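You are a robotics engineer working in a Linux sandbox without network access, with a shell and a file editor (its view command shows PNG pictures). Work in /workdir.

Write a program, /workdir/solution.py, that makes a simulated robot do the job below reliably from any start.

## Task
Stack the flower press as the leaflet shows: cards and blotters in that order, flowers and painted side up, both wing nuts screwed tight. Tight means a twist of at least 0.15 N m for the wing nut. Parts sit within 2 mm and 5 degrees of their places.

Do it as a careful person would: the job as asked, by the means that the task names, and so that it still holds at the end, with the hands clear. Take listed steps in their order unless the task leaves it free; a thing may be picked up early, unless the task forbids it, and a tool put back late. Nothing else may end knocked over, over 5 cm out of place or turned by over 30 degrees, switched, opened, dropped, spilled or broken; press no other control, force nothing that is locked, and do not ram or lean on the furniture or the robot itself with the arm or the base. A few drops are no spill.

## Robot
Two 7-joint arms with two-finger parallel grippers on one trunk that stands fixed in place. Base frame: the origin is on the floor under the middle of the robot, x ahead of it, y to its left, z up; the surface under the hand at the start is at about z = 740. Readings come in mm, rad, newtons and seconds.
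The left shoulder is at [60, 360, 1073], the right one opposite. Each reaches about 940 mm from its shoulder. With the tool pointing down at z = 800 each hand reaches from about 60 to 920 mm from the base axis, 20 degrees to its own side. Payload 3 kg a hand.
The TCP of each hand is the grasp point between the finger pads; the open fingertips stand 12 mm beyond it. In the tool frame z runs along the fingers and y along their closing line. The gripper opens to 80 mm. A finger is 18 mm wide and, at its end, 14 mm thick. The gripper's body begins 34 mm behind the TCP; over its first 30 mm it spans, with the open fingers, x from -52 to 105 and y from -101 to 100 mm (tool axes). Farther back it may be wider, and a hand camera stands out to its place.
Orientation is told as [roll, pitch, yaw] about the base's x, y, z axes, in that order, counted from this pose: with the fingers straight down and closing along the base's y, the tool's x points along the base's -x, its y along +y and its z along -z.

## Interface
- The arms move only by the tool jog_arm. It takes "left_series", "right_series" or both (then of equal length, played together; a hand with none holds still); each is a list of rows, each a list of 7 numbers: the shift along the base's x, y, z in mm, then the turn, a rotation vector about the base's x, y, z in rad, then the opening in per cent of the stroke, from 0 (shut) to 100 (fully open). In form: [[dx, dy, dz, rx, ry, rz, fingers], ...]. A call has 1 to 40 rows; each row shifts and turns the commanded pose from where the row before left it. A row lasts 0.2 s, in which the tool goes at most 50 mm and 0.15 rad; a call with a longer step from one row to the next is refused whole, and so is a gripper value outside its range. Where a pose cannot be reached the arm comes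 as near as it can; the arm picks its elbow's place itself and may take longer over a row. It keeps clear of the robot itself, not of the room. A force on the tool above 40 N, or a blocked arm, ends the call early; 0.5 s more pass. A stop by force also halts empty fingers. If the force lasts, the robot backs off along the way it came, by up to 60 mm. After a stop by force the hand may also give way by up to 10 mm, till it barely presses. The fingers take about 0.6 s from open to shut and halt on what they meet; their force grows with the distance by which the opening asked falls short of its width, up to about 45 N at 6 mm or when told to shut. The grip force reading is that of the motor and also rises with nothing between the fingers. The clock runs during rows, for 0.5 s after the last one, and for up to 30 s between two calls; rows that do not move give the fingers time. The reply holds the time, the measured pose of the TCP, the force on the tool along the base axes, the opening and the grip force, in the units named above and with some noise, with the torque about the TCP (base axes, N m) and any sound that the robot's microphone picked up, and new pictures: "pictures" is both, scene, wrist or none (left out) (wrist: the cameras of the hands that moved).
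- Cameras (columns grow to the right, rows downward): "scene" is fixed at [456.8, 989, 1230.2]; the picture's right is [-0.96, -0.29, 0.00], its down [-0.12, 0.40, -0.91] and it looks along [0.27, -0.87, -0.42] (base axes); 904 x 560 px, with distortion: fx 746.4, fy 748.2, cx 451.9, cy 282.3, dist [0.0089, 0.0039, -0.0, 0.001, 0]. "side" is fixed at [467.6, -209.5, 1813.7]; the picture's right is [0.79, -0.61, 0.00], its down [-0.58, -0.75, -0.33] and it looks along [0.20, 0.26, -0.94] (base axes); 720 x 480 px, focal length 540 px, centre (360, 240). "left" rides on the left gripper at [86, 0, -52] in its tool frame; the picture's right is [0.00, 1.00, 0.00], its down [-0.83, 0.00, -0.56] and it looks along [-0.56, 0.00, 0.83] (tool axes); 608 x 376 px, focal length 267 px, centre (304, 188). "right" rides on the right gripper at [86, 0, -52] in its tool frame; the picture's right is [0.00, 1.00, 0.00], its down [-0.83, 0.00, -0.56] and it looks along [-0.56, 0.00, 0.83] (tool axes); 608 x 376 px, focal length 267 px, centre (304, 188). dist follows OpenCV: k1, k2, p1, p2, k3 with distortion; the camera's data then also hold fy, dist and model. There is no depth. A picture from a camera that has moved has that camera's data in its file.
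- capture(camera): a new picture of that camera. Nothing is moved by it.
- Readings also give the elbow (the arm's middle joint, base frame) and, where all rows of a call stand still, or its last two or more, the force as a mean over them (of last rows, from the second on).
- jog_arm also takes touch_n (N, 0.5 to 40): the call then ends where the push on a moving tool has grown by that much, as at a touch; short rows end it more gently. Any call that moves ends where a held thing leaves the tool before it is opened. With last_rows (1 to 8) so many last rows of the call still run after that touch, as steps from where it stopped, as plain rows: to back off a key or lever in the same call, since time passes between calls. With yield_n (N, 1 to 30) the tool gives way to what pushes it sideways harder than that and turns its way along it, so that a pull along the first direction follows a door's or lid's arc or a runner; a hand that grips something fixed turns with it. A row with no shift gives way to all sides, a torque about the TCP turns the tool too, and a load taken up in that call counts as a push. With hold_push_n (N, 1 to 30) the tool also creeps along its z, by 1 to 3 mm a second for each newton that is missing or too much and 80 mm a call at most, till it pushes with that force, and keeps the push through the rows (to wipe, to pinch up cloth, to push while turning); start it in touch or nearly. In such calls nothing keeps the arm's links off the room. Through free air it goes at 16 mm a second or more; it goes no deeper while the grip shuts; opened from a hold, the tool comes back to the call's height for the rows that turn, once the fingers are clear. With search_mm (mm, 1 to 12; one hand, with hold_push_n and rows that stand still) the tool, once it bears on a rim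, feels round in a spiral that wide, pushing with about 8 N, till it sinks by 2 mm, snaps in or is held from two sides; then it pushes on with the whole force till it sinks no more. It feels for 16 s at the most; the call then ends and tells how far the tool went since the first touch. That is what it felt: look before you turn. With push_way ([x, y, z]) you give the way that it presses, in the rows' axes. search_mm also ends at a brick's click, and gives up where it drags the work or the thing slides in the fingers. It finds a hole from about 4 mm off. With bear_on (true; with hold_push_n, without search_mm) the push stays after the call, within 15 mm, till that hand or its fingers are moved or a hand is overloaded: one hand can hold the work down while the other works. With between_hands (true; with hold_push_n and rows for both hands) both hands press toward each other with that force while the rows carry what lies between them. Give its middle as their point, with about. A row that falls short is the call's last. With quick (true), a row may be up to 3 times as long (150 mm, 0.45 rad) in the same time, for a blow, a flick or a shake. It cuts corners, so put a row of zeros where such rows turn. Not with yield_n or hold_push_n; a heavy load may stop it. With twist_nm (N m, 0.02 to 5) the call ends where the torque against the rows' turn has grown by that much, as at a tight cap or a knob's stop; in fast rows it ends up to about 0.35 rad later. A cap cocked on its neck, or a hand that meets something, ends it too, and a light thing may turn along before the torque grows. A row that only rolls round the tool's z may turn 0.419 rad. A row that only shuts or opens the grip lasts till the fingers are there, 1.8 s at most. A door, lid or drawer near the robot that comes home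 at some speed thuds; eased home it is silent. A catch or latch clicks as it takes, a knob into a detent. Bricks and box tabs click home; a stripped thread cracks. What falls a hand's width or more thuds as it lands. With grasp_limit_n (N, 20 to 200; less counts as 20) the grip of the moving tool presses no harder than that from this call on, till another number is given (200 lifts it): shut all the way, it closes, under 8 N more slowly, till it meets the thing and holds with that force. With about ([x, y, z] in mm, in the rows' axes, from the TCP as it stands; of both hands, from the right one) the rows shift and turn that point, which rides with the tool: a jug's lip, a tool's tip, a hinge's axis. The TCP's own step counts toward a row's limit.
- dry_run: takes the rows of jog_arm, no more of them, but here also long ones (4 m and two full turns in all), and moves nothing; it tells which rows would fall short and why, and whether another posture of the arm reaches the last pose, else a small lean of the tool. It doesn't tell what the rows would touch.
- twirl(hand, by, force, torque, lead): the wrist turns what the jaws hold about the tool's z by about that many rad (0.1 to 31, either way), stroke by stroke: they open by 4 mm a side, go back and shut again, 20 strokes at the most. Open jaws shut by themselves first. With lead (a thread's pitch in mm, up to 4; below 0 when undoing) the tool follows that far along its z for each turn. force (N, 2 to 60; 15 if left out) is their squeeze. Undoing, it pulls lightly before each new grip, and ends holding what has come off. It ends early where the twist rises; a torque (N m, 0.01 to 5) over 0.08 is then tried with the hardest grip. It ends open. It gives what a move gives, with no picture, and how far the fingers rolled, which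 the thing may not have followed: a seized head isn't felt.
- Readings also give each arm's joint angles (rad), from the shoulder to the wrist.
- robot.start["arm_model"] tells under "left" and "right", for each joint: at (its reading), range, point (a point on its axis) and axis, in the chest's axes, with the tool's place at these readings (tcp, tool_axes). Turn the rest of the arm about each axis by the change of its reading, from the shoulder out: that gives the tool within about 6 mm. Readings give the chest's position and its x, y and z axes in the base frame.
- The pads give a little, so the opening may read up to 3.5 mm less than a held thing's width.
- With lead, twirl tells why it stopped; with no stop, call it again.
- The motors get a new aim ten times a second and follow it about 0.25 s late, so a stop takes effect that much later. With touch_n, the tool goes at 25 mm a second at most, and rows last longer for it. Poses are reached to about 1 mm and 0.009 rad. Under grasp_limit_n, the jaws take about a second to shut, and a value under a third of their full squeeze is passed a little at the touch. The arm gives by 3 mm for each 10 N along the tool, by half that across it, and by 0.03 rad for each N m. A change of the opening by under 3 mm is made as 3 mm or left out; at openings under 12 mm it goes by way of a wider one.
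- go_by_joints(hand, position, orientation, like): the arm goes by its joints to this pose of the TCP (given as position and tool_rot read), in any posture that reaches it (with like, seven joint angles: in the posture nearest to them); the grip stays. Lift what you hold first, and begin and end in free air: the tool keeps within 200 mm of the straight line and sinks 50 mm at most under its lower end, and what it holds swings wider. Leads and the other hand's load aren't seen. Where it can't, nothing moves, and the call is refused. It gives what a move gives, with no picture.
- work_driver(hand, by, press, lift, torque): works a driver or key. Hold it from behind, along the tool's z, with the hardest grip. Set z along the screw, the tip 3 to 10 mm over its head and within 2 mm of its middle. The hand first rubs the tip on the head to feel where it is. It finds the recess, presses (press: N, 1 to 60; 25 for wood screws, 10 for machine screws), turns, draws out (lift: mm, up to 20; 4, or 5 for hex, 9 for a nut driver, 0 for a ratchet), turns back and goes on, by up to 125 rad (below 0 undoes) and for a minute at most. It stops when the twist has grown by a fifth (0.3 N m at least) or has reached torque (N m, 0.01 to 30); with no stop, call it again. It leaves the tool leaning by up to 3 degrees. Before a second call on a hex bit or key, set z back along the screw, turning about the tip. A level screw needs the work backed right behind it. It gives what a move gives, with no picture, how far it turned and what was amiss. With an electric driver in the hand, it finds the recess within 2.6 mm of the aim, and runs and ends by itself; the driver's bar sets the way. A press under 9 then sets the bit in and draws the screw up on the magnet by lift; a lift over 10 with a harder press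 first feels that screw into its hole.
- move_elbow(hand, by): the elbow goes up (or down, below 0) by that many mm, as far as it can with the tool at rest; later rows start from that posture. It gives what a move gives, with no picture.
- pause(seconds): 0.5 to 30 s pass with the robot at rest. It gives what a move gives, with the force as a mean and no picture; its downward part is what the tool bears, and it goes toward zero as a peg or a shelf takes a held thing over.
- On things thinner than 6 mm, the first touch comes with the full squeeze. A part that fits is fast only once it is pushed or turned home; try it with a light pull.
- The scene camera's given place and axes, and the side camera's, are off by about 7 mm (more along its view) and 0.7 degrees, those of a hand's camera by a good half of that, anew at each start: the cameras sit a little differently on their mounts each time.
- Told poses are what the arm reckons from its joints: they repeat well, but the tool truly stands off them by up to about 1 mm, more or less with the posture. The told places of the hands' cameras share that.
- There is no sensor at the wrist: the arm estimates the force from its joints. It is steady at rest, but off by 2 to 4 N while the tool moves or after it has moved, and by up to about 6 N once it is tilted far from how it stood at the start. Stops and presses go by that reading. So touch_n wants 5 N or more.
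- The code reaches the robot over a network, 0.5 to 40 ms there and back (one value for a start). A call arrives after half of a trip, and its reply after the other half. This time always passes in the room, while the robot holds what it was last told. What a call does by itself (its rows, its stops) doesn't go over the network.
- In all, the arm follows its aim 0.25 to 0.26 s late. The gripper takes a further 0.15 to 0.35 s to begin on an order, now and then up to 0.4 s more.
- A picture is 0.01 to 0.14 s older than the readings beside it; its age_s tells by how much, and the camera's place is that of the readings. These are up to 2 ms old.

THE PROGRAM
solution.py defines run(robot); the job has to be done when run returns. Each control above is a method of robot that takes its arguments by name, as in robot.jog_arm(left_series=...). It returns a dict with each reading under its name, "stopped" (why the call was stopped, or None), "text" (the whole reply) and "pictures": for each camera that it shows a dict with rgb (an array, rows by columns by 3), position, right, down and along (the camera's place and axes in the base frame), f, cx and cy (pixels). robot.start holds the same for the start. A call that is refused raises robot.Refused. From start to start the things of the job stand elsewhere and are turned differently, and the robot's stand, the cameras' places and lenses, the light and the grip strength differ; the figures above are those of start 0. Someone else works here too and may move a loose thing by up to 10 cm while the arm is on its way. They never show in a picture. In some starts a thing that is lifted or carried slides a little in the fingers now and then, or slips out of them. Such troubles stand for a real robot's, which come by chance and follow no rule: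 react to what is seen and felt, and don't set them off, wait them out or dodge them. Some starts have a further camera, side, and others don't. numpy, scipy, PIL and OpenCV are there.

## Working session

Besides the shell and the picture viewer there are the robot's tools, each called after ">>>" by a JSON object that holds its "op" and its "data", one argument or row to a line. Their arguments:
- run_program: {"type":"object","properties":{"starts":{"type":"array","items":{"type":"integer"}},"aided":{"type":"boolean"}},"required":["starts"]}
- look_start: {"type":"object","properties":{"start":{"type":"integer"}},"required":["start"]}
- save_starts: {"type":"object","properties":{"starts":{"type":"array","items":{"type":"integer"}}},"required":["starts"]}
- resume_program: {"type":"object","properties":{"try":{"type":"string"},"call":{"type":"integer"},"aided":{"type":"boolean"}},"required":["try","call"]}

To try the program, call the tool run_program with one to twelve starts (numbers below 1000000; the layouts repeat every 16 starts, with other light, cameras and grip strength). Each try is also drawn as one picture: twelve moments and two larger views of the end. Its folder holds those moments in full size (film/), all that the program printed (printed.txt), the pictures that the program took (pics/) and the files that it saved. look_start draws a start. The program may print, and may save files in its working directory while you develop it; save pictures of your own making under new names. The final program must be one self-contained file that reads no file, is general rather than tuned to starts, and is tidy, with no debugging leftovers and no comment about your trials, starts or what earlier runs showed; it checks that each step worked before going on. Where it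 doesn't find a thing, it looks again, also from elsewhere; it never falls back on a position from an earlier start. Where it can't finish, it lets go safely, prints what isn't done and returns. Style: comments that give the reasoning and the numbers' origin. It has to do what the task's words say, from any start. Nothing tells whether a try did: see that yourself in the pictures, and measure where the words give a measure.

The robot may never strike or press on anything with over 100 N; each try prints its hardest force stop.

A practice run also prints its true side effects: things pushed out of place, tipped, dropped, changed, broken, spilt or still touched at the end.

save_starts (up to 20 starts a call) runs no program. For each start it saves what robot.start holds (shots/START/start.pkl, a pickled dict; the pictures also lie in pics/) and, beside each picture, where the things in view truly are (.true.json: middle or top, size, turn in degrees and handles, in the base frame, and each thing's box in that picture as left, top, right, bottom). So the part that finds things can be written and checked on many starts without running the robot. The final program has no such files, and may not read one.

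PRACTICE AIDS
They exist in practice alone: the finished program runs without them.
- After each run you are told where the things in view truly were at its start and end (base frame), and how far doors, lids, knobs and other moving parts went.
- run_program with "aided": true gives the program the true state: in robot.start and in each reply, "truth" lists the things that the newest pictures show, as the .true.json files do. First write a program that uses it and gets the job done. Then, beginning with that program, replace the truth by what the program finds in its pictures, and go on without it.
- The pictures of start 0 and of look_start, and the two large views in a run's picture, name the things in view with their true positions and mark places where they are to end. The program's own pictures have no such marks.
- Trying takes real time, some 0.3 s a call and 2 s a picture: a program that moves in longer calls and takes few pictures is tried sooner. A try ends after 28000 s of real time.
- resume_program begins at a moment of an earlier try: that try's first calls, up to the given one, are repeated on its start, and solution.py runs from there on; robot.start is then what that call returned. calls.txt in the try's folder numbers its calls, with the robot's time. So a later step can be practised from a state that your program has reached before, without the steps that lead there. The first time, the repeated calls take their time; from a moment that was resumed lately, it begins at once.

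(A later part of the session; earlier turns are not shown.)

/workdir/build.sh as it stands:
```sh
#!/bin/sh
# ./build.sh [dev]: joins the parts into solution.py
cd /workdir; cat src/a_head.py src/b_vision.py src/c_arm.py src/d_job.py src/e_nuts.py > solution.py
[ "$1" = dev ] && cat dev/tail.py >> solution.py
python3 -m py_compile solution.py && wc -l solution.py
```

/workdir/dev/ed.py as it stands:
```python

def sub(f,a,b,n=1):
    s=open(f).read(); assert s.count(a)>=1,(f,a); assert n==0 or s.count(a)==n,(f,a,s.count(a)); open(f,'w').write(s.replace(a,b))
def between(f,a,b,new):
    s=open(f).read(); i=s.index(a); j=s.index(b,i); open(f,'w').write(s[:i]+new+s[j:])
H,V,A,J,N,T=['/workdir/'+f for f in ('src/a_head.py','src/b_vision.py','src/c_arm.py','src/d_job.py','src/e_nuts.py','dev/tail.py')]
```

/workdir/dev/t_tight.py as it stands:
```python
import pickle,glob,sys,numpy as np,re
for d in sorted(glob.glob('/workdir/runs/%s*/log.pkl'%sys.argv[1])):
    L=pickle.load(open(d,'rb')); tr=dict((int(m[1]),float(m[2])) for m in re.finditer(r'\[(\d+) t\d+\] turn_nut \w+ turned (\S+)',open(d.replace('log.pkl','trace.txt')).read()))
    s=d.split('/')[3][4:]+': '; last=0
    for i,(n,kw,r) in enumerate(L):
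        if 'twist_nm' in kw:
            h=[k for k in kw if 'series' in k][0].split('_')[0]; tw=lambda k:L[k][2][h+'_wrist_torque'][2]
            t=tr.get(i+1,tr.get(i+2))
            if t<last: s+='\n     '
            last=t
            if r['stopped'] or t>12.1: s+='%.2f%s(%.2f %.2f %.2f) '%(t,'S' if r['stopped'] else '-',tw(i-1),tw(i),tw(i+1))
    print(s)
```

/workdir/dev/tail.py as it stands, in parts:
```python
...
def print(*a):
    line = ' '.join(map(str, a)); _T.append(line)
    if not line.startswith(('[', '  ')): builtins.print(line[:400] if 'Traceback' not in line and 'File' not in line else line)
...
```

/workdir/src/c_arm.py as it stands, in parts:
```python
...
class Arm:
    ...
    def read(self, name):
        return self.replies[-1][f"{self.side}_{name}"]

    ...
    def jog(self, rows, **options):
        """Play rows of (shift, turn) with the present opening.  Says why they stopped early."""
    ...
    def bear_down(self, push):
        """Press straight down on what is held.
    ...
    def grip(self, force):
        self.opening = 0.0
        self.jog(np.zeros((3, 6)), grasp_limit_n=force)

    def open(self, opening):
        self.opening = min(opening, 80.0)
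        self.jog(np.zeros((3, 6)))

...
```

```bash
cd /workdir && python3 dev/t_tight.py 042; python3 - <<'E'
import pickle,glob
for d in sorted(glob.glob('/workdir/runs/042*/log.pkl')):
    L=pickle.load(open(d,'rb'))
    for i,(n,kw,r) in enumerate(L):
        s=r.get('stopped')
        if s and 'torque' not in s and 'touch' not in s:
            print(d.split('/')[3],i,n,{k:v for k,v in kw.items() if 'series' not in k},s[:150])
E
for s in 112 117 118; do echo $s; grep -E "measure_stack" runs/042_start$s/trace.txt | tail -4;  grep -E "measure_stack" runs/042_start$s/trace.txt | head -2; done
```

```text
start112: 12.29S(0.10 0.08 0.05) 12.33S(0.02 -0.09 0.04) 12.36S(-0.08 -0.01 -0.02) 12.39S(-0.03 0.10 0.07) 
     12.28S(-0.01 -0.01 0.02) 12.31S(-0.17 0.03 0.02) 12.39S(0.05 0.21 -0.04) 12.41S(-0.08 -0.03 -0.07) 
start113: 12.29S(-0.02 0.11 0.02) 12.33S(-0.09 -0.01 -0.05) 12.40S(-0.03 0.14 0.06) 12.43S(-0.04 -0.04 -0.05) 
     12.34S(0.07 -0.05 -0.06) 12.37S(-0.07 -0.08 -0.10) 12.41S(-0.08 0.00 -0.04) 12.44S(-0.02 0.08 0.08) 
start114: 12.33S(-0.05 0.20 0.08) 12.38S(-0.04 0.10 -0.13) 12.41S(-0.15 -0.09 -0.11) 12.44S(-0.15 -0.02 0.00) 
     12.31S(0.00 -0.06 -0.15) 12.38S(-0.11 0.12 0.04) 12.40S(-0.15 0.10 0.00) 12.44S(-0.04 0.00 -0.05) 
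start115: 12.30S(0.03 0.01 -0.09) 12.38S(-0.02 0.06 -0.01) 12.41S(-0.15 -0.17 -0.23) 12.43S(-0.14 -0.07 -0.03) 
     12.27S(-0.11 -0.23 -0.18) 12.30S(-0.07 -0.04 0.04) 12.44S(0.14 -0.17 -0.15) 12.46S(-0.17 -0.13 0.04) 
start116: 12.30S(0.02 -0.12 0.01) 12.33S(-0.08 0.13 0.00) 12.37S(-0.06 0.15 -0.06) 12.39S(-0.10 -0.04 0.08) 
     12.29S(0.03 -0.01 0.08) 12.42S(0.10 0.16 -0.01) 12.45S(0.03 0.18 0.08) 12.48S(0.01 0.05 0.09) 
start117: 12.29S(0.02 -0.02 -0.07) 12.30S(-0.24 0.04 0.06) 12.34S(0.05 0.13 0.01) 12.37S(-0.08 -0.03 -0.04) 
     12.38S(0.25 0.03 -0.04) 12.41S(-0.15 0.09 0.05) 12.44S(-0.03 -0.13 -0.15) 12.47S(-0.32 0.01 -0.05) 
start118: 12.25S(-0.02 -0.01 0.11) 12.30S(-0.15 0.08 0.09) 12.33S(-0.11 0.21 0.17) 12.37S(-0.14 0.21 0.14) 
     12.33S(0.14 0.33 0.16) 12.36S(0.00 0.09 0.11) 12.39S(0.04 0.01 -0.03) 12.45S(0.11 0.06 0.01) 
start119: 12.32S(0.07 0.08 0.02) 12.35S(-0.08 -0.03 -0.02) 12.39S(0.02 0.04 0.02) 12.41S(-0.07 0.01 0.03) 
     12.39S(0.18 0.12 0.03) 12.41S(0.02 0.17 0.11) 12.45S(0.09 0.17 0.11) 12.47S(0.04 -0.02 -0.04) 
042_start112 332 jog_arm {'hold_push_n': 23} stopped in row 3 (left hand): the force on the tool passed its limit at 40 N (the readings are from after the stop); the commanded pose is now the mea
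042_start112 377 jog_arm {'touch_n': 5} stopped in row 11 (left hand): the force on the tool changed by as much as was asked; the commanded pose now lies on the row's line, as far along as t
042_start113 376 jog_arm {'touch_n': 5} stopped in row 11 (right hand): the force on the tool changed by as much as was asked; the commanded pose now lies on the row's line, as far along as 
042_start115 268 jog_arm {'touch_n': 5} stopped in row 11 (left hand): the force on the tool changed by as much as was asked; the commanded pose now lies on the row's line, as far along as t
042_start115 430 jog_arm {'touch_n': 5} stopped in row 11 (left hand): the force on the tool changed by as much as was asked; the commanded pose now lies on the row's line, as far along as t
042_start116 264 jog_arm {'touch_n': 6.0} stopped in row 4 (left hand): the force on the tool changed by as much as was asked; the commanded pose now lies on the row's line, as far along as th
042_start116 266 jog_arm {} stopped in row 2 (left hand): the held thing left the tool; the commanded pose is now the measured one
042_start116 267 jog_arm {'touch_n': 6.0} stopped in row 3 (left hand): the force on the tool changed by as much as was asked; the commanded pose now lies on the row's line, as far along as th
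042_start116 280 jog_arm {'touch_n': 6.0} stopped in row 3 (left hand): the force on the tool changed by as much as was asked; the commanded pose now lies on the row's line, as far along as th
042_start116 324 jog_arm {'touch_n': 5} stopped in row 11 (left hand): the force on the tool changed by as much as was asked; the commanded pose now lies on the row's line, as far along as t
042_start116 484 jog_arm {'touch_n': 5} stopped in row 11 (right hand): the force on the tool changed by as much as was asked; the commanded pose now lies on the row's line, as far along as 
042_start117 256 jog_arm {'touch_n': 5} stopped in row 11 (left hand): the force on the tool changed by as much as was asked; the commanded pose now lies on the row's line, as far along as t
042_start117 423 jog_arm {'touch_n': 5} stopped in row 11 (left hand): the force on the tool changed by as much as was asked; the commanded pose now lies on the row's line, as far along as t
042_start118 243 jog_arm {'touch_n': 5} stopped in row 11 (left hand): the force on the tool changed by as much as was asked; the commanded pose now lies on the row's line, as far along as t
042_start119 237 jog_arm {} stopped in row 6 (right hand): the held thing left the tool; the commanded pose is now the measured one
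042_start119 238 jog_arm {'touch_n': 6.0} stopped in row 13 (right hand): the force on the tool changed by as much as was asked; the commanded pose now lies on the row's line, as far along as 
042_start119 292 jog_arm {'touch_n': 5} stopped in row 8 (left hand): the force on the tool changed by as much as was asked; the commanded pose now lies on the row's line, as far along as th
042_start119 297 jog_arm {'touch_n': 5} stopped in row 8 (left hand): the force on the tool changed by as much as was asked; the commanded pose now lies on the row's line, as far along as th
042_start119 445 jog_arm {'touch_n': 5} stopped in row 11 (left hand): the force on the tool changed by as much as was asked; the commanded pose now lies on the row's line, as far along as t
042_start119 539 jog_arm {'hold_push_n': 23} stopped in row 3 (left hand): the force on the tool passed its limit at 40 N (the readings are from after the stop); the commanded pose is now the mea
112
[202 t303] measure_stack right card (631.6,133.9,776.4 y113.0 t0.0)
[223 t328] measure_stack right top board (631.4,133.9,786.4 y113.4 t0.0)
[226 t335] measure_stack left top board (631.0,134.9,786.4 y-67.0 t0.0)
[359 t586] measure_stack left top board (633.2,135.8,786.4 y-64.5 t0.0)
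[33 t65] measure_stack left base (631.2,134.7,752.0 y-67.3 t0.0)
[35 t66] measure_stack left base (631.2,135.0,752.0 y-67.5 t0.0)
117
[232 t357] measure_stack right top board (626.9,141.4,786.4 y84.1 t0.0)
[235 t364] measure_stack left top board (627.4,141.4,786.4 y-95.5 t0.0)
[378 t632] measure_stack left top board (633.5,140.1,786.4 y-92.8 t0.0)
[380 t633] measure_stack left top board (633.5,140.4,786.4 y-92.8 t0.0)
[33 t68] measure_stack left base (627.2,140.9,752.0 y-96.0 t0.0)
[35 t69] measure_stack left base (627.5,141.1,752.0 y-95.9 t0.0)
118
[192 t297] measure_stack right card (556.6,189.7,776.4 y102.4 t0.0)
[222 t340] measure_stack right top board (556.5,189.6,786.4 y102.5 t0.0)
[225 t346] measure_stack left top board (556.3,189.1,786.4 y-77.9 t0.0)
[362 t598] measure_stack left top board (559.7,189.4,786.4 y-74.8 t0.0)
[33 t64] measure_stack left base (556.0,189.0,752.0 y-78.1 t0.0)
[37 t70] measure_stack left base (556.0,188.9,752.0 y-78.1 t0.0)
```

```bash
cd /workdir && cat dev/calls.py; python3 dev/calls.py 042_start112 322 360; grep turn_nut runs/042_start112/trace.txt | head -20
```

```text
import pickle,sys,numpy as np
L=pickle.load(open('/workdir/runs/%s/log.pkl'%sys.argv[1],'rb'))
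want=sys.argv[4:] 
for n in range(int(sys.argv[2]),min(int(sys.argv[3]),len(L))):
    name,kw,r=L[n]; T=r.get('truth') or []; T=T['things'] if isinstance(T,dict) else T
    tr=[(t['centre'],t['yaw'],t['tilt']) for t in T if any(w in t['name'] for w in want)]
    if name!='jog_arm': print(n,name,tr); continue
    h='left' if 'left_series' in kw else 'right'; s=np.array(kw[h+'_series'])
    print(n,h[0],len(s),s[:,:6].sum(0).round(1)[[0,1,2,5]].tolist(),int(s[-1,6]),[v for k,v in kw.items() if 'series' not in k],r[h+'_position'],r[h+'_tool_rot'][2],'F',r[h+'_contact_force'],'tw',r[h+'_wrist_torque'][2],'w',r[h+'_grip_width'],(r['stopped'] or '')[:18],str(tr).replace('.0','')[1:-1])
322 l 3 [0.0, 0.0, 0.0, 0.0] 0 [200] [598.7, 209.3, 803.8] 1.299 F [-1.7, -0.7, -1.0] tw -0.03 w 10.8  
323 l 6 [-2.5, 0.7, 0.0, 0.0] 0 [23] [598.6, 209.5, 802.9] 1.3 F [-5.5, 1.6, 22.2] tw 0.03 w 10.8  
324 l 6 [-1.3, 0.8, 0.0, 0.0] 0 [23] [598.6, 209.5, 802.9] 1.3 F [-0.1, -0.3, 22.3] tw 0.0 w 10.8  
325 l 40 [0.0, 0.0, 0.0, -3.1] 0 [23, 0.35] [598.4, 209.6, 802.3] -1.843 F [0.1, -3.4, 22.1] tw 0.05 w 10.8  
326 l 3 [0.0, 0.0, 0.0, 0.0] 60 [] [598.4, 210.0, 802.4] -1.843 F [-2.9, -0.4, -1.5] tw -0.13 w 47.9  
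327 l 1 [0.0, 0.0, 19.6, 0.0] 60 [] [594.8, 211.6, 809.6] -1.841 F [0.0, -0.8, 0.4] tw -0.05 w 47.9  
328 l 11 [0.0, 0.0, 0.0, 3.1] 60 [] [594.9, 211.9, 809.4] 1.304 F [-0.3, -1.9, -0.3] tw -0.12 w 47.9  
329 l 2 [3.3, -2.2, -6.0, -0.0] 60 [] [598.7, 209.2, 803.9] 1.298 F [-0.9, -1.4, -1.1] tw 0.08 w 47.9  
330 l 2 [-0.5, 0.5, -0.5, 0.0] 60 [] [597.9, 210.1, 803.7] 1.299 F [0.1, -1.5, -1.0] tw 0.02 w 47.9  
331 l 3 [0.0, 0.0, 0.0, 0.0] 0 [200] [598.0, 210.1, 803.6] 1.299 F [-0.7, -0.8, -0.9] tw 0.1 w 10.8  
332 l 6 [-2.5, 0.7, 0.0, 0.0] 0 [23] [598.1, 210.1, 802.5] 1.299 F [-1.9, -0.8, 0.0] tw 0.1 w 10.8 stopped in row 3 ( 
333 l 40 [0.0, 0.0, 0.0, -3.1] 0 [23, 0.35] [598.1, 210.0, 802.3] 0.338 F [-3.7, 0.2, 1.7] tw 0.08 w 10.9 stopped in row 13  
334 l 3 [0.0, 0.0, 0.0, 0.0] 60 [] [598.5, 209.9, 801.6] 0.34 F [-0.6, 0.7, -1.5] tw 0.05 w 47.9  
335 l 1 [0.0, 0.0, 0.0, 0.1] 60 [] [598.5, 210.0, 801.6] 0.422 F [-0.8, 0.1, -0.5] tw -0.08 w 47.9  
336 l 2 [-0.3, -0.3, 1.8, -0.0] 60 [] [598.4, 209.6, 803.4] 0.42 F [-0.7, -1.9, -1.2] tw 0.15 w 47.9  
337 l 3 [0.0, 0.0, 0.0, 0.0] 0 [200] [598.2, 209.8, 803.4] 0.42 F [-1.6, -0.8, -1.8] tw 0.09 w 10.8  
338 l 6 [-2.5, 0.7, 0.0, 0.0] 0 [23] [598.6, 210.1, 802.2] 0.421 F [-3.9, 2.6, 22.9] tw 0.02 w 10.8  
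339 l 6 [-0.8, 1.1, 0.0, 0.0] 0 [23] [598.6, 210.1, 802.1] 0.421 F [-2.8, 1.0, 24.3] tw 0.02 w 10.8  
340 l 9 [0.0, 0.0, 0.0, -0.5] 0 [23, 0.35] [598.1, 210.4, 802.3] 0.316 F [-2.1, -0.7, 0.9] tw -0.09 w 10.8 stopped in row 4 ( 
341 l 3 [0.0, 0.0, 0.0, 0.0] 60 [] [598.7, 209.9, 801.6] 0.316 F [-1.2, -1.0, 1.1] tw 0.04 w 47.9  
342 l 1 [0.0, 0.0, 0.0, 0.1] 60 [] [598.7, 209.9, 801.7] 0.393 F [-1.4, 0.2, 1.6] tw 0.05 w 47.9  
343 l 2 [-0.5, -0.2, 1.7, 0.0] 60 [] [597.6, 209.8, 803.8] 0.393 F [-1.5, -0.2, -1.5] tw -0.06 w 47.9  
344 l 2 [0.6, -0.1, -0.4, 0.0] 60 [] [598.8, 209.8, 803.4] 0.401 F [-1.3, -2.3, -0.4] tw 0.09 w 47.9  
345 l 3 [0.0, 0.0, 0.0, 0.0] 0 [200] [598.5, 210.0, 803.4] 0.4 F [-3.2, -1.1, -0.1] tw 0.06 w 10.8  
346 l 6 [-2.5, 0.7, 0.0, 0.0] 0 [23] [598.6, 210.2, 802.2] 0.398 F [-6.0, 1.9, 24.4] tw -0.08 w 10.8  
347 l 6 [-0.9, 1.0, 0.0, 0.0] 0 [23] [598.6, 210.2, 802.2] 0.398 F [-3.8, 0.0, 23.4] tw -0.08 w 10.8  
348 l 9 [0.0, 0.0, 0.0, -0.5] 0 [23, 0.35] [598.5, 210.3, 802.4] 0.295 F [-2.7, -2.2, -0.4] tw -0.01 w 10.8 stopped in row 4 ( 
349 l 3 [0.0, 0.0, 0.0, 0.0] 60 [] [598.6, 210.2, 801.5] 0.29 F [-1.1, -1.4, -0.3] tw -0.02 w 47.9  
350 l 1 [0.0, 0.0, 0.0, 0.1] 60 [] [599.4, 210.4, 802.0] 0.372 F [-1.0, 0.2, -0.2] tw -0.01 w 47.9  
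351 l 2 [-1.2, -0.7, 1.4, -0.0] 60 [] [598.2, 209.7, 802.9] 0.372 F [-0.2, -1.3, -1.7] tw -0.01 w 47.9  
352 l 3 [0.0, 0.0, 0.0, 0.0] 0 [200] [598.2, 209.7, 802.9] 0.37 F [-0.2, -0.6, -2.4] tw 0.03 w 10.8  
353 l 6 [-2.5, 0.7, 0.0, 0.0] 0 [23] [598.4, 209.6, 802.1] 0.37 F [-4.4, 2.1, 21.9] tw -0.04 w 10.9  
354 l 6 [-1.4, 0.9, 0.0, 0.0] 0 [23] [598.3, 209.6, 802.1] 0.37 F [-1.7, -1.0, 24.7] tw -0.03 w 10.8  
355 l 9 [0.0, 0.0, 0.0, -0.5] 0 [23, 0.35] [597.9, 210.3, 802.2] 0.267 F [-1.7, 0.8, 3.3] tw 0.1 w 10.9 stopped in row 3 ( 
356 l 3 [0.0, 0.0, 0.0, 0.0] 60 [] [598.8, 209.5, 802.3] 0.267 F [-0.4, -0.2, 1.4] tw 0.07 w 47.9  
357 l 3 [0.0, 0.0, 32.7, 0.0] 60 [] [598.1, 209.3, 834.2] 0.267 F [-1.0, -0.8, -1.2] tw 0.0 w 47.9  
358 l 12 [27.2, -60.9, 0.8, -1.4] 87 [] [625.6, 149.6, 836.2] -1.169 F [0.1, -0.1, -0.9] tw 0.08 w 69.9  
359 capture []
[247 t375] turn_nut False turned 1.00 [597.5 210.4 811.8] [ 0.2  0.6 -0.8]
[256 t392] turn_nut False turned 2.00 [597.9 209.9 811.2] [ 0.6 -0.9  0.1]
[262 t404] turn_nut False turned 3.00 [597.6 209.4 809.9] [-1.5 -0.3 -0.3]
[269 t416] turn_nut False turned 4.00 [598.4 209.7 809.4] [-1.8  0.8 -1.2]
[275 t428] turn_nut False turned 5.00 [598.1 210.2 808.4] [-2.6 -0.1 -1.3]
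[281 t440] turn_nut False turned 6.00 [598.6 209.6 808.1] [ 0.  -0.9 -0.8]
[287 t452] turn_nut False turned 6.99 [598.1 209.3 808.4] [-1.1  0.4 -0.5]
[294 t464] turn_nut False turned 7.99 [597.6 209.5 808.1] [-0.5 -0.1 -0.2]
[300 t476] turn_nut False turned 8.99 [597.9 209.4 807.7] [ 0.6  0.6 -1.6]
[308 t496] turn_nut False turned 9.99 [594.3 211.1 812.1] [-0.3 -0.5 -0.9]
[317 t517] turn_nut False turned 10.99 [594.6 210.3 810.4] [-0.2  0.5 -1.7]
[327 t539] turn_nut False turned 11.99 [594.8 211.6 809.6] [ 0.  -0.8  0.4]
[334 t552] turn_nut True turned 12.29 [598.5 209.9 801.6] [-0.6  0.7 -1.5]
[341 t561] turn_nut True turned 12.33 [598.7 209.9 801.6] [-1.2 -1.   1.1]
[349 t572] turn_nut True turned 12.36 [598.6 210.2 801.5] [-1.1 -1.4 -0.3]
[356 t582] turn_nut True turned 12.39 [598.8 209.5 802.3] [-0.4 -0.2  1.4]
[380 t616] turn_nut False turned 1.00 [667.6  62.4 811.3] [-2.1  1.2 -1.4]
[389 t633] turn_nut False turned 2.00 [667.5  61.5 809.7] [-0.9  0.5 -1. ]
[398 t648] turn_nut False turned 3.00 [668.2  62.4 809.3] [-0.2 -0.1 -1. ]
[404 t660] turn_nut False turned 4.00 [667.2  61.3 807.8] [-3.1 -1.8  0.5]
```

```bash
cd /workdir && python3 dev/calls.py 042_start119 530 548; grep turn_nut runs/042_start117/trace.txt | head -18
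```

```text
530 l 6 [-1.3, 0.3, 0.0, 0.0] 0 [23] [495.9, 185.1, 803.4] 1.184 F [1.0, 0.4, 21.4] tw 0.16 w 10.5  
531 l 40 [0.0, 0.0, 0.0, -3.1] 0 [23, 0.35] [496.2, 185.6, 802.8] -1.95 F [2.4, -1.6, 24.4] tw -0.03 w 10.5  
532 l 3 [0.0, 0.0, 0.0, 0.0] 60 [] [496.1, 185.9, 802.9] -1.95 F [0.2, -0.9, -0.3] tw 0.01 w 47.6  
533 l 1 [0.0, 0.0, 19.6, 0.0] 60 [] [492.1, 187.1, 811.8] -1.95 F [0.2, 0.0, -1.3] tw -0.04 w 47.6  
534 l 11 [0.0, 0.0, 0.0, 3.1] 60 [] [492.6, 186.7, 812.0] 1.201 F [0.5, -1.6, -1.9] tw 0.12 w 47.6  
535 l 2 [3.0, -1.3, -8.6, -0.0] 60 [] [495.1, 185.5, 804.2] 1.18 F [-0.7, -2.1, -1.5] tw 0.07 w 47.6  
536 l 2 [0.5, -0.1, -0.8, 0.0] 60 [] [495.7, 185.3, 802.6] 1.194 F [-0.6, -1.3, -2.2] tw 0.16 w 47.6  
537 l 2 [-0.1, 0.1, 0.8, -0.0] 60 [] [495.7, 185.1, 803.7] 1.194 F [-0.6, -1.2, -2.5] tw 0.1 w 47.6  
538 l 3 [0.0, 0.0, 0.0, 0.0] 0 [200] [495.8, 185.3, 803.6] 1.194 F [0.3, -1.1, -1.9] tw 0.18 w 10.5  
539 l 6 [-2.4, 1.0, 0.0, 0.0] 0 [23] [495.4, 185.5, 802.8] 1.196 F [-1.2, 0.1, -0.3] tw 0.18 w 10.5 stopped in row 3 ( 
540 l 40 [0.0, 0.0, 0.0, -3.1] 0 [23, 0.35] [495.5, 185.4, 802.6] -0.066 F [-0.3, 0.2, 1.5] tw 0.12 w 10.9 stopped in row 17  
541 l 3 [0.0, 0.0, 0.0, 0.0] 60 [] [496.3, 185.8, 802.2] -0.067 F [0.7, 0.5, 0.5] tw 0.03 w 47.9  
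542 l 1 [0.0, 0.0, 0.0, 0.1] 60 [] [496.4, 186.0, 802.2] 0.014 F [1.9, 1.0, 0.4] tw 0.02 w 47.9  
543 l 2 [-0.8, -0.6, 1.2, -0.0] 60 [] [495.9, 185.5, 803.3] 0.012 F [2.2, 1.0, -0.3] tw -0.03 w 47.9  
544 l 3 [0.0, 0.0, 0.0, 0.0] 0 [200] [495.8, 185.3, 803.2] 0.012 F [2.6, 0.6, -0.4] tw -0.01 w 10.5  
545 l 6 [-2.4, 1.0, 0.0, 0.0] 0 [23] [495.8, 185.3, 802.8] 0.012 F [2.1, 2.2, 22.8] tw 0.02 w 10.5  
546 l 9 [0.0, 0.0, 0.0, -0.5] 0 [23, 0.35] [495.8, 185.5, 802.9] -0.063 F [1.6, -0.7, -0.8] tw 0.17 w 10.9 stopped in row 3 ( 
547 l 3 [0.0, 0.0, 0.0, 0.0] 60 [] [495.8, 185.5, 802.9] -0.063 F [2.0, 0.4, -1.3] tw 0.11 w 47.9  
[259 t401] turn_nut False turned 1.00 [636.3 222.7 811.1] [ 0.5  0.1 -1. ]
[271 t422] turn_nut False turned 2.00 [637.1 222.9 809.2] [ 0.6 -0.7 -1.1]
[277 t435] turn_nut False turned 3.00 [636.7 222.8 810.3] [ 0.6 -0.3 -0.9]
[284 t448] turn_nut False turned 4.00 [636.2 221.5 809.5] [ 1.3  0.6 -0.9]
[292 t463] turn_nut False turned 5.00 [637.2 222.2 809.5] [ 0.2 -0.1 -0.6]
[298 t476] turn_nut False turned 6.00 [636.7 222.2 808.7] [ 0.3  0.2 -0.5]
[304 t488] turn_nut False turned 6.99 [636.4 221.8 807.7] [ 0.6 -0.1 -1.5]
[310 t501] turn_nut False turned 8.00 [636.9 222.4 807.2] [-0.1 -1.1 -1.9]
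[316 t513] turn_nut False turned 9.00 [636.3 222.  807.7] [ 1.   0.2 -0.8]
[325 t535] turn_nut False turned 10.00 [632.8 223.  810.6] [ 1.2 -0.3 -1.2]
[334 t557] turn_nut False turned 10.99 [632.6 222.8 810.4] [ 2.1 -0.4 -0.9]
[343 t580] turn_nut False turned 11.99 [632.4 223.9 809.4] [ 1.  -0.2 -1.6]
[351 t595] turn_nut True turned 12.29 [636.7 222.5 803.1] [ 0.5 -0.7 -1.4]
[360 t607] turn_nut True turned 12.30 [636.  222.1 803.2] [ 0.3 -0.2 -0.6]
[368 t617] turn_nut True turned 12.34 [637.  223.  802.8] [ 0.3 -0.1 -1.8]
[375 t627] turn_nut True turned 12.37 [637.2 222.6 803.1] [ 1.  -0.8 -0.9]
[426 t705] turn_nut False turned 1.00 [629.9  58.3 811.7] [ 0.1  0.  -0.1]
[435 t723] turn_nut False turned 2.00 [629.6  58.3 809.1] [ 2.1 -1.6 -1.4]
```

```bash
cd /workdir && python3 - <<'E'
exec(open('/workdir/dev/ed.py').read())
between(A,'''    def bear_down(self, push):''','''    def grip(self, force):''','''    def bear_down(self, push):
        """Press straight down on what is held.

        The push is built up in halves, as it overshoots by up to three quarters
        of a step.  The arm gives at its joints, so it comes with an outward
        shove of a third of it or more, enough to slide the press.  Drawing the
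        aim back takes that away, by 3 N for each mm.
        """
        idle, bearing, built = self.force, self.bearing(self.pose), 0.0
        outward = np.array([np.cos(bearing), np.sin(bearing)])
        for force in (push / 2, push, push, push, push):
            shove = (self.force - idle)[:2] - (force - built) / 3 * outward
            if built == push and np.linalg.norm(shove) < 2.5:
                break
            self.jog([(*shove / 3 / 3, 0, 0, 0, 0)] * 3 + [(0,) * 6] * 3, hold_push_n=force)
            built = force

''')
E
./build.sh dev
```

```text
1795 solution.py
```

>>> {"op": "run_program", "data": {
  "starts": [120,121,122,123,124,125,126,127]
}}

```text
start 120: the program ran to its end; ended at 958 s after 571 calls; force stops 0; side effects: none; picture: runs/043_start120/film.png
truly, at the start (base frame, mm): press base middle [605.0, 64.0, 768.0], turned -104.0 degrees; press card middle [565.0, 361.0, 756.0], turned -76.0 degrees; pansy blotter middle [677.0, -192.0, 755.0], turned -79.0 degrees; press card middle [647.0, 384.0, 756.0], turned -75.0 degrees; fern blotter middle [507.0, -220.0, 755.0], turned -80.0 degrees; press card middle [730.0, 408.0, 756.0], turned -74.0 degrees; daisy blotter middle [592.0, -206.0, 755.0], turned -82.0 degrees; press card middle [813.0, 431.0, 756.0], turned -73.0 degrees; top board middle [761.0, -178.0, 759.0], turned -81.0 degrees; wing nut middle [821.0, 149.0, 750.0], turned 150.0 degrees; wing nut middle [614.0, 221.0, 750.0], turned -68.0 degrees; drying rest middle [634.0, -199.0, 747.0], turned -81.0 degrees; drying rest middle [689.0, 396.0, 747.0], turned -74.0 degrees
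truly, at the end (base frame, mm): press base middle [606.0, 65.0, 768.0], turned -104.0 degrees; press card middle [605.0, 65.0, 754.0], turned -104.0 degrees; pansy blotter middle [605.0, 65.0, 757.0], turned -103.0 degrees; press card middle [605.0, 65.0, 761.0], turned -104.0 degrees; fern blotter middle [606.0, 66.0, 764.0], turned -104.0 degrees; press card middle [605.0, 65.0, 768.0], turned -104.0 degrees; daisy blotter middle [606.0, 65.0, 771.0], turned -104.0 degrees; press card middle [604.0, 65.0, 775.0], turned -104.0 degrees; top board middle [605.0, 66.0, 782.0], turned -104.0 degrees; wing nut middle [586.0, -14.0, 797.0], turned -166.0 degrees; wing nut middle [625.0, 145.0, 797.0], turned 56.0 degrees; drying rest middle [634.0, -199.0, 747.0], turned -81.0 degrees
Trying again to screw a wing nut on: the nut is not where it was.
Trying again to screw a wing nut on: it slipped out of the fingers.
The press is stacked and both wing nuts are tight.
END t=958 calls=572

start 121: the program ran to its end; ended at 922 s after 550 calls; force stops 0; side effects: none; picture: runs/043_start121/film.png
truly, at the start (base frame, mm): press base middle [644.0, 153.0, 768.0], turned 20.0 degrees; press card middle [529.0, 371.0, 756.0], turned -96.0 degrees; pansy blotter middle [699.0, -153.0, 755.0], turned -86.0 degrees; press card middle [615.0, 365.0, 756.0], turned -95.0 degrees; fern blotter middle [527.0, -160.0, 755.0], turned -86.0 degrees; press card middle [700.0, 358.0, 756.0], turned -94.0 degrees; daisy blotter middle [613.0, -156.0, 755.0], turned -88.0 degrees; press card middle [786.0, 352.0, 756.0], turned -93.0 degrees; top board middle [785.0, -149.0, 759.0], turned -87.0 degrees; wing nut middle [791.0, 120.0, 750.0], turned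 180.0 degrees; wing nut middle [654.0, -18.0, 750.0], turned -128.0 degrees; drying rest middle [657.0, 362.0, 747.0], turned -94.0 degrees; drying rest middle [656.0, -155.0, 747.0], turned -87.0 degrees; leaflet middle [992.0, 96.0, 873.0], turned -97.0 degrees
truly, at the end (base frame, mm): press base middle [619.0, 164.0, 768.0], turned 19.0 degrees; press card middle [618.0, 163.0, 754.0], turned 19.0 degrees; pansy blotter middle [619.0, 164.0, 757.0], turned -161.0 degrees; press card middle [618.0, 163.0, 761.0], turned 19.0 degrees; fern blotter middle [619.0, 163.0, 764.0], turned -161.0 degrees; press card middle [618.0, 163.0, 768.0], turned 19.0 degrees; daisy blotter middle [619.0, 164.0, 771.0], turned -161.0 degrees; press card middle [618.0, 164.0, 775.0], turned 19.0 degrees; top board middle [619.0, 165.0, 782.0], turned -161.0 degrees; wing nut middle [697.0, 190.0, 797.0], turned -158.0 degrees; wing nut middle [542.0, 137.0, 797.0], turned -68.0 degrees; drying rest middle [657.0, 362.0, 747.0], turned -94.0 degrees
The press is stacked and both wing nuts are tight.
END t=922 calls=551

start 122: the program ran to its end; ended at 891 s after 536 calls; force stops 1, the hardest at 40 N; side effects: none; picture: runs/043_start122/film.png
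truly, at the start (base frame, mm): press base middle [718.0, 78.0, 768.0], turned 150.0 degrees; press card middle [577.0, 293.0, 756.0], turned -91.0 degrees; pansy blotter middle [724.0, -235.0, 755.0], turned -75.0 degrees; press card middle [663.0, 294.0, 756.0], turned -90.0 degrees; fern blotter middle [557.0, -275.0, 755.0], turned -75.0 degrees; press card middle [749.0, 295.0, 756.0], turned -89.0 degrees; daisy blotter middle [641.0, -255.0, 755.0], turned -77.0 degrees; press card middle [835.0, 296.0, 756.0], turned -88.0 degrees; top board middle [808.0, -214.0, 759.0], turned -76.0 degrees; wing nut middle [627.0, -91.0, 750.0], turned -64.0 degrees; wing nut middle [547.0, -54.0, 750.0], turned 97.0 degrees; drying rest middle [683.0, -245.0, 747.0], turned -76.0 degrees; drying rest middle [706.0, 294.0, 747.0], turned -89.0 degrees
truly, at the end (base frame, mm): press base middle [669.0, 79.0, 768.0], turned 146.0 degrees; press card middle [668.0, 79.0, 754.0], turned -34.0 degrees; pansy blotter middle [668.0, 79.0, 757.0], turned -34.0 degrees; press card middle [669.0, 80.0, 761.0], turned -34.0 degrees; fern blotter middle [668.0, 79.0, 764.0], turned -34.0 degrees; press card middle [669.0, 79.0, 768.0], turned -33.0 degrees; daisy blotter middle [669.0, 78.0, 771.0], turned -33.0 degrees; press card middle [669.0, 79.0, 775.0], turned -33.0 degrees; top board middle [669.0, 79.0, 782.0], turned -33.0 degrees; wing nut middle [737.0, 33.0, 797.0], turned 35.0 degrees; wing nut middle [601.0, 124.0, 797.0], turned 84.0 degrees; drying rest middle [683.0, -245.0, 747.0], turned -76.0 degrees; drying rest middle [706.0, 294.0, 747.0], turned -89.0 degrees
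The press is stacked and both wing nuts are tight.
END t=891 calls=537

start 123: the program ran to its end; ended at 900 s after 510 calls; force stops 0; side effects: none; picture: runs/043_start123/film.png
truly, at the start (base frame, mm): press base middle [674.0, -75.0, 768.0], turned -171.0 degrees; press card middle [494.0, 329.0, 756.0], turned -97.0 degrees; pansy blotter middle [669.0, -263.0, 755.0], turned -91.0 degrees; press card middle [580.0, 321.0, 756.0], turned -96.0 degrees; fern blotter middle [497.0, -257.0, 755.0], turned -91.0 degrees; press card middle [666.0, 313.0, 756.0], turned -95.0 degrees; daisy blotter middle [583.0, -260.0, 755.0], turned -93.0 degrees; press card middle [751.0, 305.0, 756.0], turned -94.0 degrees; top board middle [755.0, -267.0, 759.0], turned -92.0 degrees; wing nut middle [614.0, 48.0, 750.0], turned -51.0 degrees; wing nut middle [672.0, 75.0, 750.0], turned -146.0 degrees; drying rest middle [626.0, -262.0, 747.0], turned -92.0 degrees; leaflet middle [946.0, 16.0, 873.0], turned -88.0 degrees; drying rest middle [623.0, 317.0, 747.0], turned -95.0 degrees
truly, at the end (base frame, mm): press base middle [673.0, -77.0, 768.0], turned -162.0 degrees; press card middle [673.0, -77.0, 754.0], turned 18.0 degrees; pansy blotter middle [673.0, -77.0, 757.0], turned -162.0 degrees; press card middle [673.0, -77.0, 761.0], turned 18.0 degrees; fern blotter middle [673.0, -77.0, 764.0], turned -162.0 degrees; press card middle [673.0, -77.0, 768.0], turned 18.0 degrees; daisy blotter middle [674.0, -77.0, 771.0], turned -162.0 degrees; press card middle [673.0, -77.0, 775.0], turned 18.0 degrees; top board middle [673.0, -77.0, 782.0], turned -162.0 degrees; wing nut middle [595.0, -102.0, 797.0], turned 16.0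 degrees; wing nut middle [751.0, -52.0, 797.0], turned -91.0 degrees; drying rest middle [626.0, -262.0, 747.0], turned -92.0 degrees
The press is stacked and both wing nuts are tight.
END t=900 calls=511

start 124: the program ran to its end; ended at 1079 s after 674 calls; force stops 0; side effects: none; picture: runs/043_start124/film.png
truly, at the start (base frame, mm): press base middle [637.0, 174.0, 768.0], turned -178.0 degrees; press card middle [524.0, 580.0, 756.0], turned -84.0 degrees; pansy blotter middle [689.0, 10.0, 755.0], turned -82.0 degrees; press card middle [609.0, 591.0, 756.0], turned -83.0 degrees; fern blotter middle [518.0, -9.0, 755.0], turned -83.0 degrees; press card middle [694.0, 602.0, 756.0], turned -82.0 degrees; daisy blotter middle [604.0, 1.0, 755.0], turned -85.0 degrees; press card middle [780.0, 613.0, 756.0], turned -81.0 degrees; top board middle [775.0, 20.0, 759.0], turned -84.0 degrees; wing nut middle [652.0, 346.0, 750.0], turned -54.0 degrees; wing nut middle [893.0, 98.0, 750.0], turned -33.0 degrees; drying rest middle [647.0, 5.0, 747.0], turned -84.0 degrees
truly, at the end (base frame, mm): press base middle [607.0, 168.0, 768.0], turned -178.0 degrees; press card middle [606.0, 167.0, 754.0], turned 2.0 degrees; pansy blotter middle [606.0, 168.0, 757.0], turned -178.0 degrees; press card middle [607.0, 168.0, 761.0], turned 2.0 degrees; fern blotter middle [607.0, 168.0, 764.0], turned -178.0 degrees; press card middle [607.0, 168.0, 768.0], turned 2.0 degrees; daisy blotter middle [607.0, 168.0, 771.0], turned -178.0 degrees; press card middle [607.0, 168.0, 775.0], turned 2.0 degrees; top board middle [607.0, 168.0, 782.0], turned 2.0 degrees; wing nut middle [689.0, 171.0, 797.0], turned 36.0 degrees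; wing nut middle [525.0, 164.0, 797.0], turned 31.0 degrees; drying rest middle [647.0, 5.0, 747.0], turned -84.0 degrees
Trying again to lay the fern blotter: it hangs askew in the fingers.
Trying again to lay the fern blotter: it hangs askew in the fingers.
Trying again to lay the daisy blotter: it hangs askew in the fingers.
Trying again to lay the daisy blotter: the daisy blotter doesn't lie flat on the stack.
The press is stacked and both wing nuts are tight.
END t=1079 calls=675

start 125: the program ran to its end; ended at 912 s after 541 calls; force stops 0; side effects: none; picture: runs/043_start125/film.png
truly, at the start (base frame, mm): press base middle [547.0, 71.0, 768.0], turned -128.0 degrees; press card middle [508.0, 315.0, 756.0], turned -102.0 degrees; pansy blotter middle [796.0, -225.0, 755.0], turned -97.0 degrees; press card middle [593.0, 300.0, 756.0], turned -101.0 degrees; fern blotter middle [625.0, -200.0, 755.0], turned -97.0 degrees; press card middle [677.0, 285.0, 756.0], turned -100.0 degrees; daisy blotter middle [710.0, -213.0, 755.0], turned -99.0 degrees; press card middle [762.0, 269.0, 756.0], turned -99.0 degrees; top board middle [881.0, -237.0, 759.0], turned -98.0 degrees; wing nut middle [693.0, 13.0, 750.0], turned -117.0 degrees; wing nut middle [729.0, -68.0, 750.0], turned 101.0 degrees; drying rest middle [635.0, 292.0, 747.0], turned -100.0 degrees; drying rest middle [753.0, -219.0, 747.0], turned -98.0 degrees; leaflet middle [960.0, 136.0, 873.0], turned -90.0 degrees
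truly, at the end (base frame, mm): press base middle [545.0, 73.0, 768.0], turned -123.0 degrees; press card middle [545.0, 73.0, 754.0], turned -123.0 degrees; pansy blotter middle [544.0, 72.0, 757.0], turned -122.0 degrees; press card middle [545.0, 72.0, 761.0], turned -122.0 degrees; fern blotter middle [544.0, 72.0, 764.0], turned -123.0 degrees; press card middle [545.0, 73.0, 768.0], turned -123.0 degrees; daisy blotter middle [544.0, 73.0, 771.0], turned -123.0 degrees; press card middle [544.0, 73.0, 775.0], turned -123.0 degrees; top board middle [544.0, 73.0, 782.0], turned -123.0 degrees; wing nut middle [589.0, 142.0, 797.0], turned 34.0 degrees; wing nut middle [500.0, 4.0, 797.0], turned 88.0 degrees; drying rest middle [635.0, 292.0, 747.0], turned -100.0 degrees
Trying again to lay the top board: it slipped out of the fingers.
The press is stacked and both wing nuts are tight.
END t=912 calls=542

start 126: the program ran to its end; ended at 897 s after 530 calls; force stops 0; side effects: none; picture: runs/043_start126/film.png
truly, at the start (base frame, mm): press base middle [562.0, 165.0, 768.0], turned -179.0 degrees; press card middle [507.0, 320.0, 756.0], turned -93.0 degrees; pansy blotter middle [673.0, -226.0, 755.0], turned -103.0 degrees; press card middle [593.0, 318.0, 756.0], turned -92.0 degrees; fern blotter middle [507.0, -183.0, 755.0], turned -103.0 degrees; press card middle [679.0, 316.0, 756.0], turned -91.0 degrees; daisy blotter middle [590.0, -204.0, 755.0], turned -105.0 degrees; press card middle [765.0, 315.0, 756.0], turned -90.0 degrees; top board middle [757.0, -247.0, 759.0], turned -104.0 degrees; wing nut middle [548.0, -16.0, 750.0], turned -92.0 degrees; wing nut middle [778.0, 97.0, 750.0], turned -70.0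 degrees; drying rest middle [636.0, 317.0, 747.0], turned -91.0 degrees; drying rest middle [632.0, -215.0, 747.0], turned -104.0 degrees
truly, at the end (base frame, mm): press base middle [565.0, 168.0, 768.0], turned -179.0 degrees; press card middle [566.0, 169.0, 754.0], turned 1.0 degrees; pansy blotter middle [566.0, 169.0, 757.0], turned 1.0 degrees; press card middle [565.0, 169.0, 761.0], turned 1.0 degrees; fern blotter middle [566.0, 168.0, 764.0], turned 1.0 degrees; press card middle [565.0, 168.0, 768.0], turned 0.0 degrees; daisy blotter middle [566.0, 168.0, 771.0], turned 1.0 degrees; press card middle [566.0, 168.0, 775.0], turned 1.0 degrees; top board middle [566.0, 169.0, 782.0], turned 1.0 degrees; wing nut middle [483.0, 168.0, 797.0], turned -78.0 degrees; wing nut middle [647.0, 169.0, 797.0], turned 36.0 degrees; drying rest middle [636.0, 317.0, 747.0], turned -91.0 degrees
The press is stacked and both wing nuts are tight.
END t=897 calls=531

start 127: the program ran to its end; ended at 979 s after 571 calls; force stops 1, the hardest at 40 N; side effects: none; picture: runs/043_start127/film.png
truly, at the start (base frame, mm): press base middle [749.0, -27.0, 768.0], turned -2.0 degrees; press card middle [507.0, 256.0, 756.0], turned -92.0 degrees; pansy blotter middle [722.0, -259.0, 755.0], turned -80.0 degrees; press card middle [593.0, 254.0, 756.0], turned -91.0 degrees; fern blotter middle [552.0, -285.0, 755.0], turned -80.0 degrees; press card middle [679.0, 253.0, 756.0], turned -90.0 degrees; daisy blotter middle [637.0, -272.0, 755.0], turned -82.0 degrees; press card middle [765.0, 251.0, 756.0], turned -89.0 degrees; top board middle [807.0, -246.0, 759.0], turned -81.0 degrees; wing nut middle [836.0, 126.0, 750.0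], turned 58.0 degrees; wing nut middle [581.0, 22.0, 750.0], turned 34.0 degrees; drying rest middle [680.0, -266.0, 747.0], turned -81.0 degrees
truly, at the end (base frame, mm): press base middle [670.0, -55.0, 768.0], turned -4.0 degrees; press card middle [670.0, -55.0, 754.0], turned -4.0 degrees; pansy blotter middle [670.0, -54.0, 757.0], turned 176.0 degrees; press card middle [669.0, -55.0, 761.0], turned -4.0 degrees; fern blotter middle [670.0, -54.0, 764.0], turned 176.0 degrees; press card middle [670.0, -55.0, 768.0], turned -4.0 degrees; daisy blotter middle [670.0, -55.0, 771.0], turned 176.0 degrees; press card middle [671.0, -54.0, 775.0], turned -4.0 degrees; top board middle [670.0, -55.0, 782.0], turned 176.0 degrees; wing nut middle [752.0, -60.0, 797.0], turned 69.0 degrees; wing nut middle [588.0, -49.0, 797.0], turned -163.0 degrees; drying rest middle [636.0, 253.0, 747.0], turned -91.0 degrees; drying rest middle [680.0, -266.0, 747.0], turned -81.0 degrees
The press is stacked and both wing nuts are tight.
END t=979 calls=572
```

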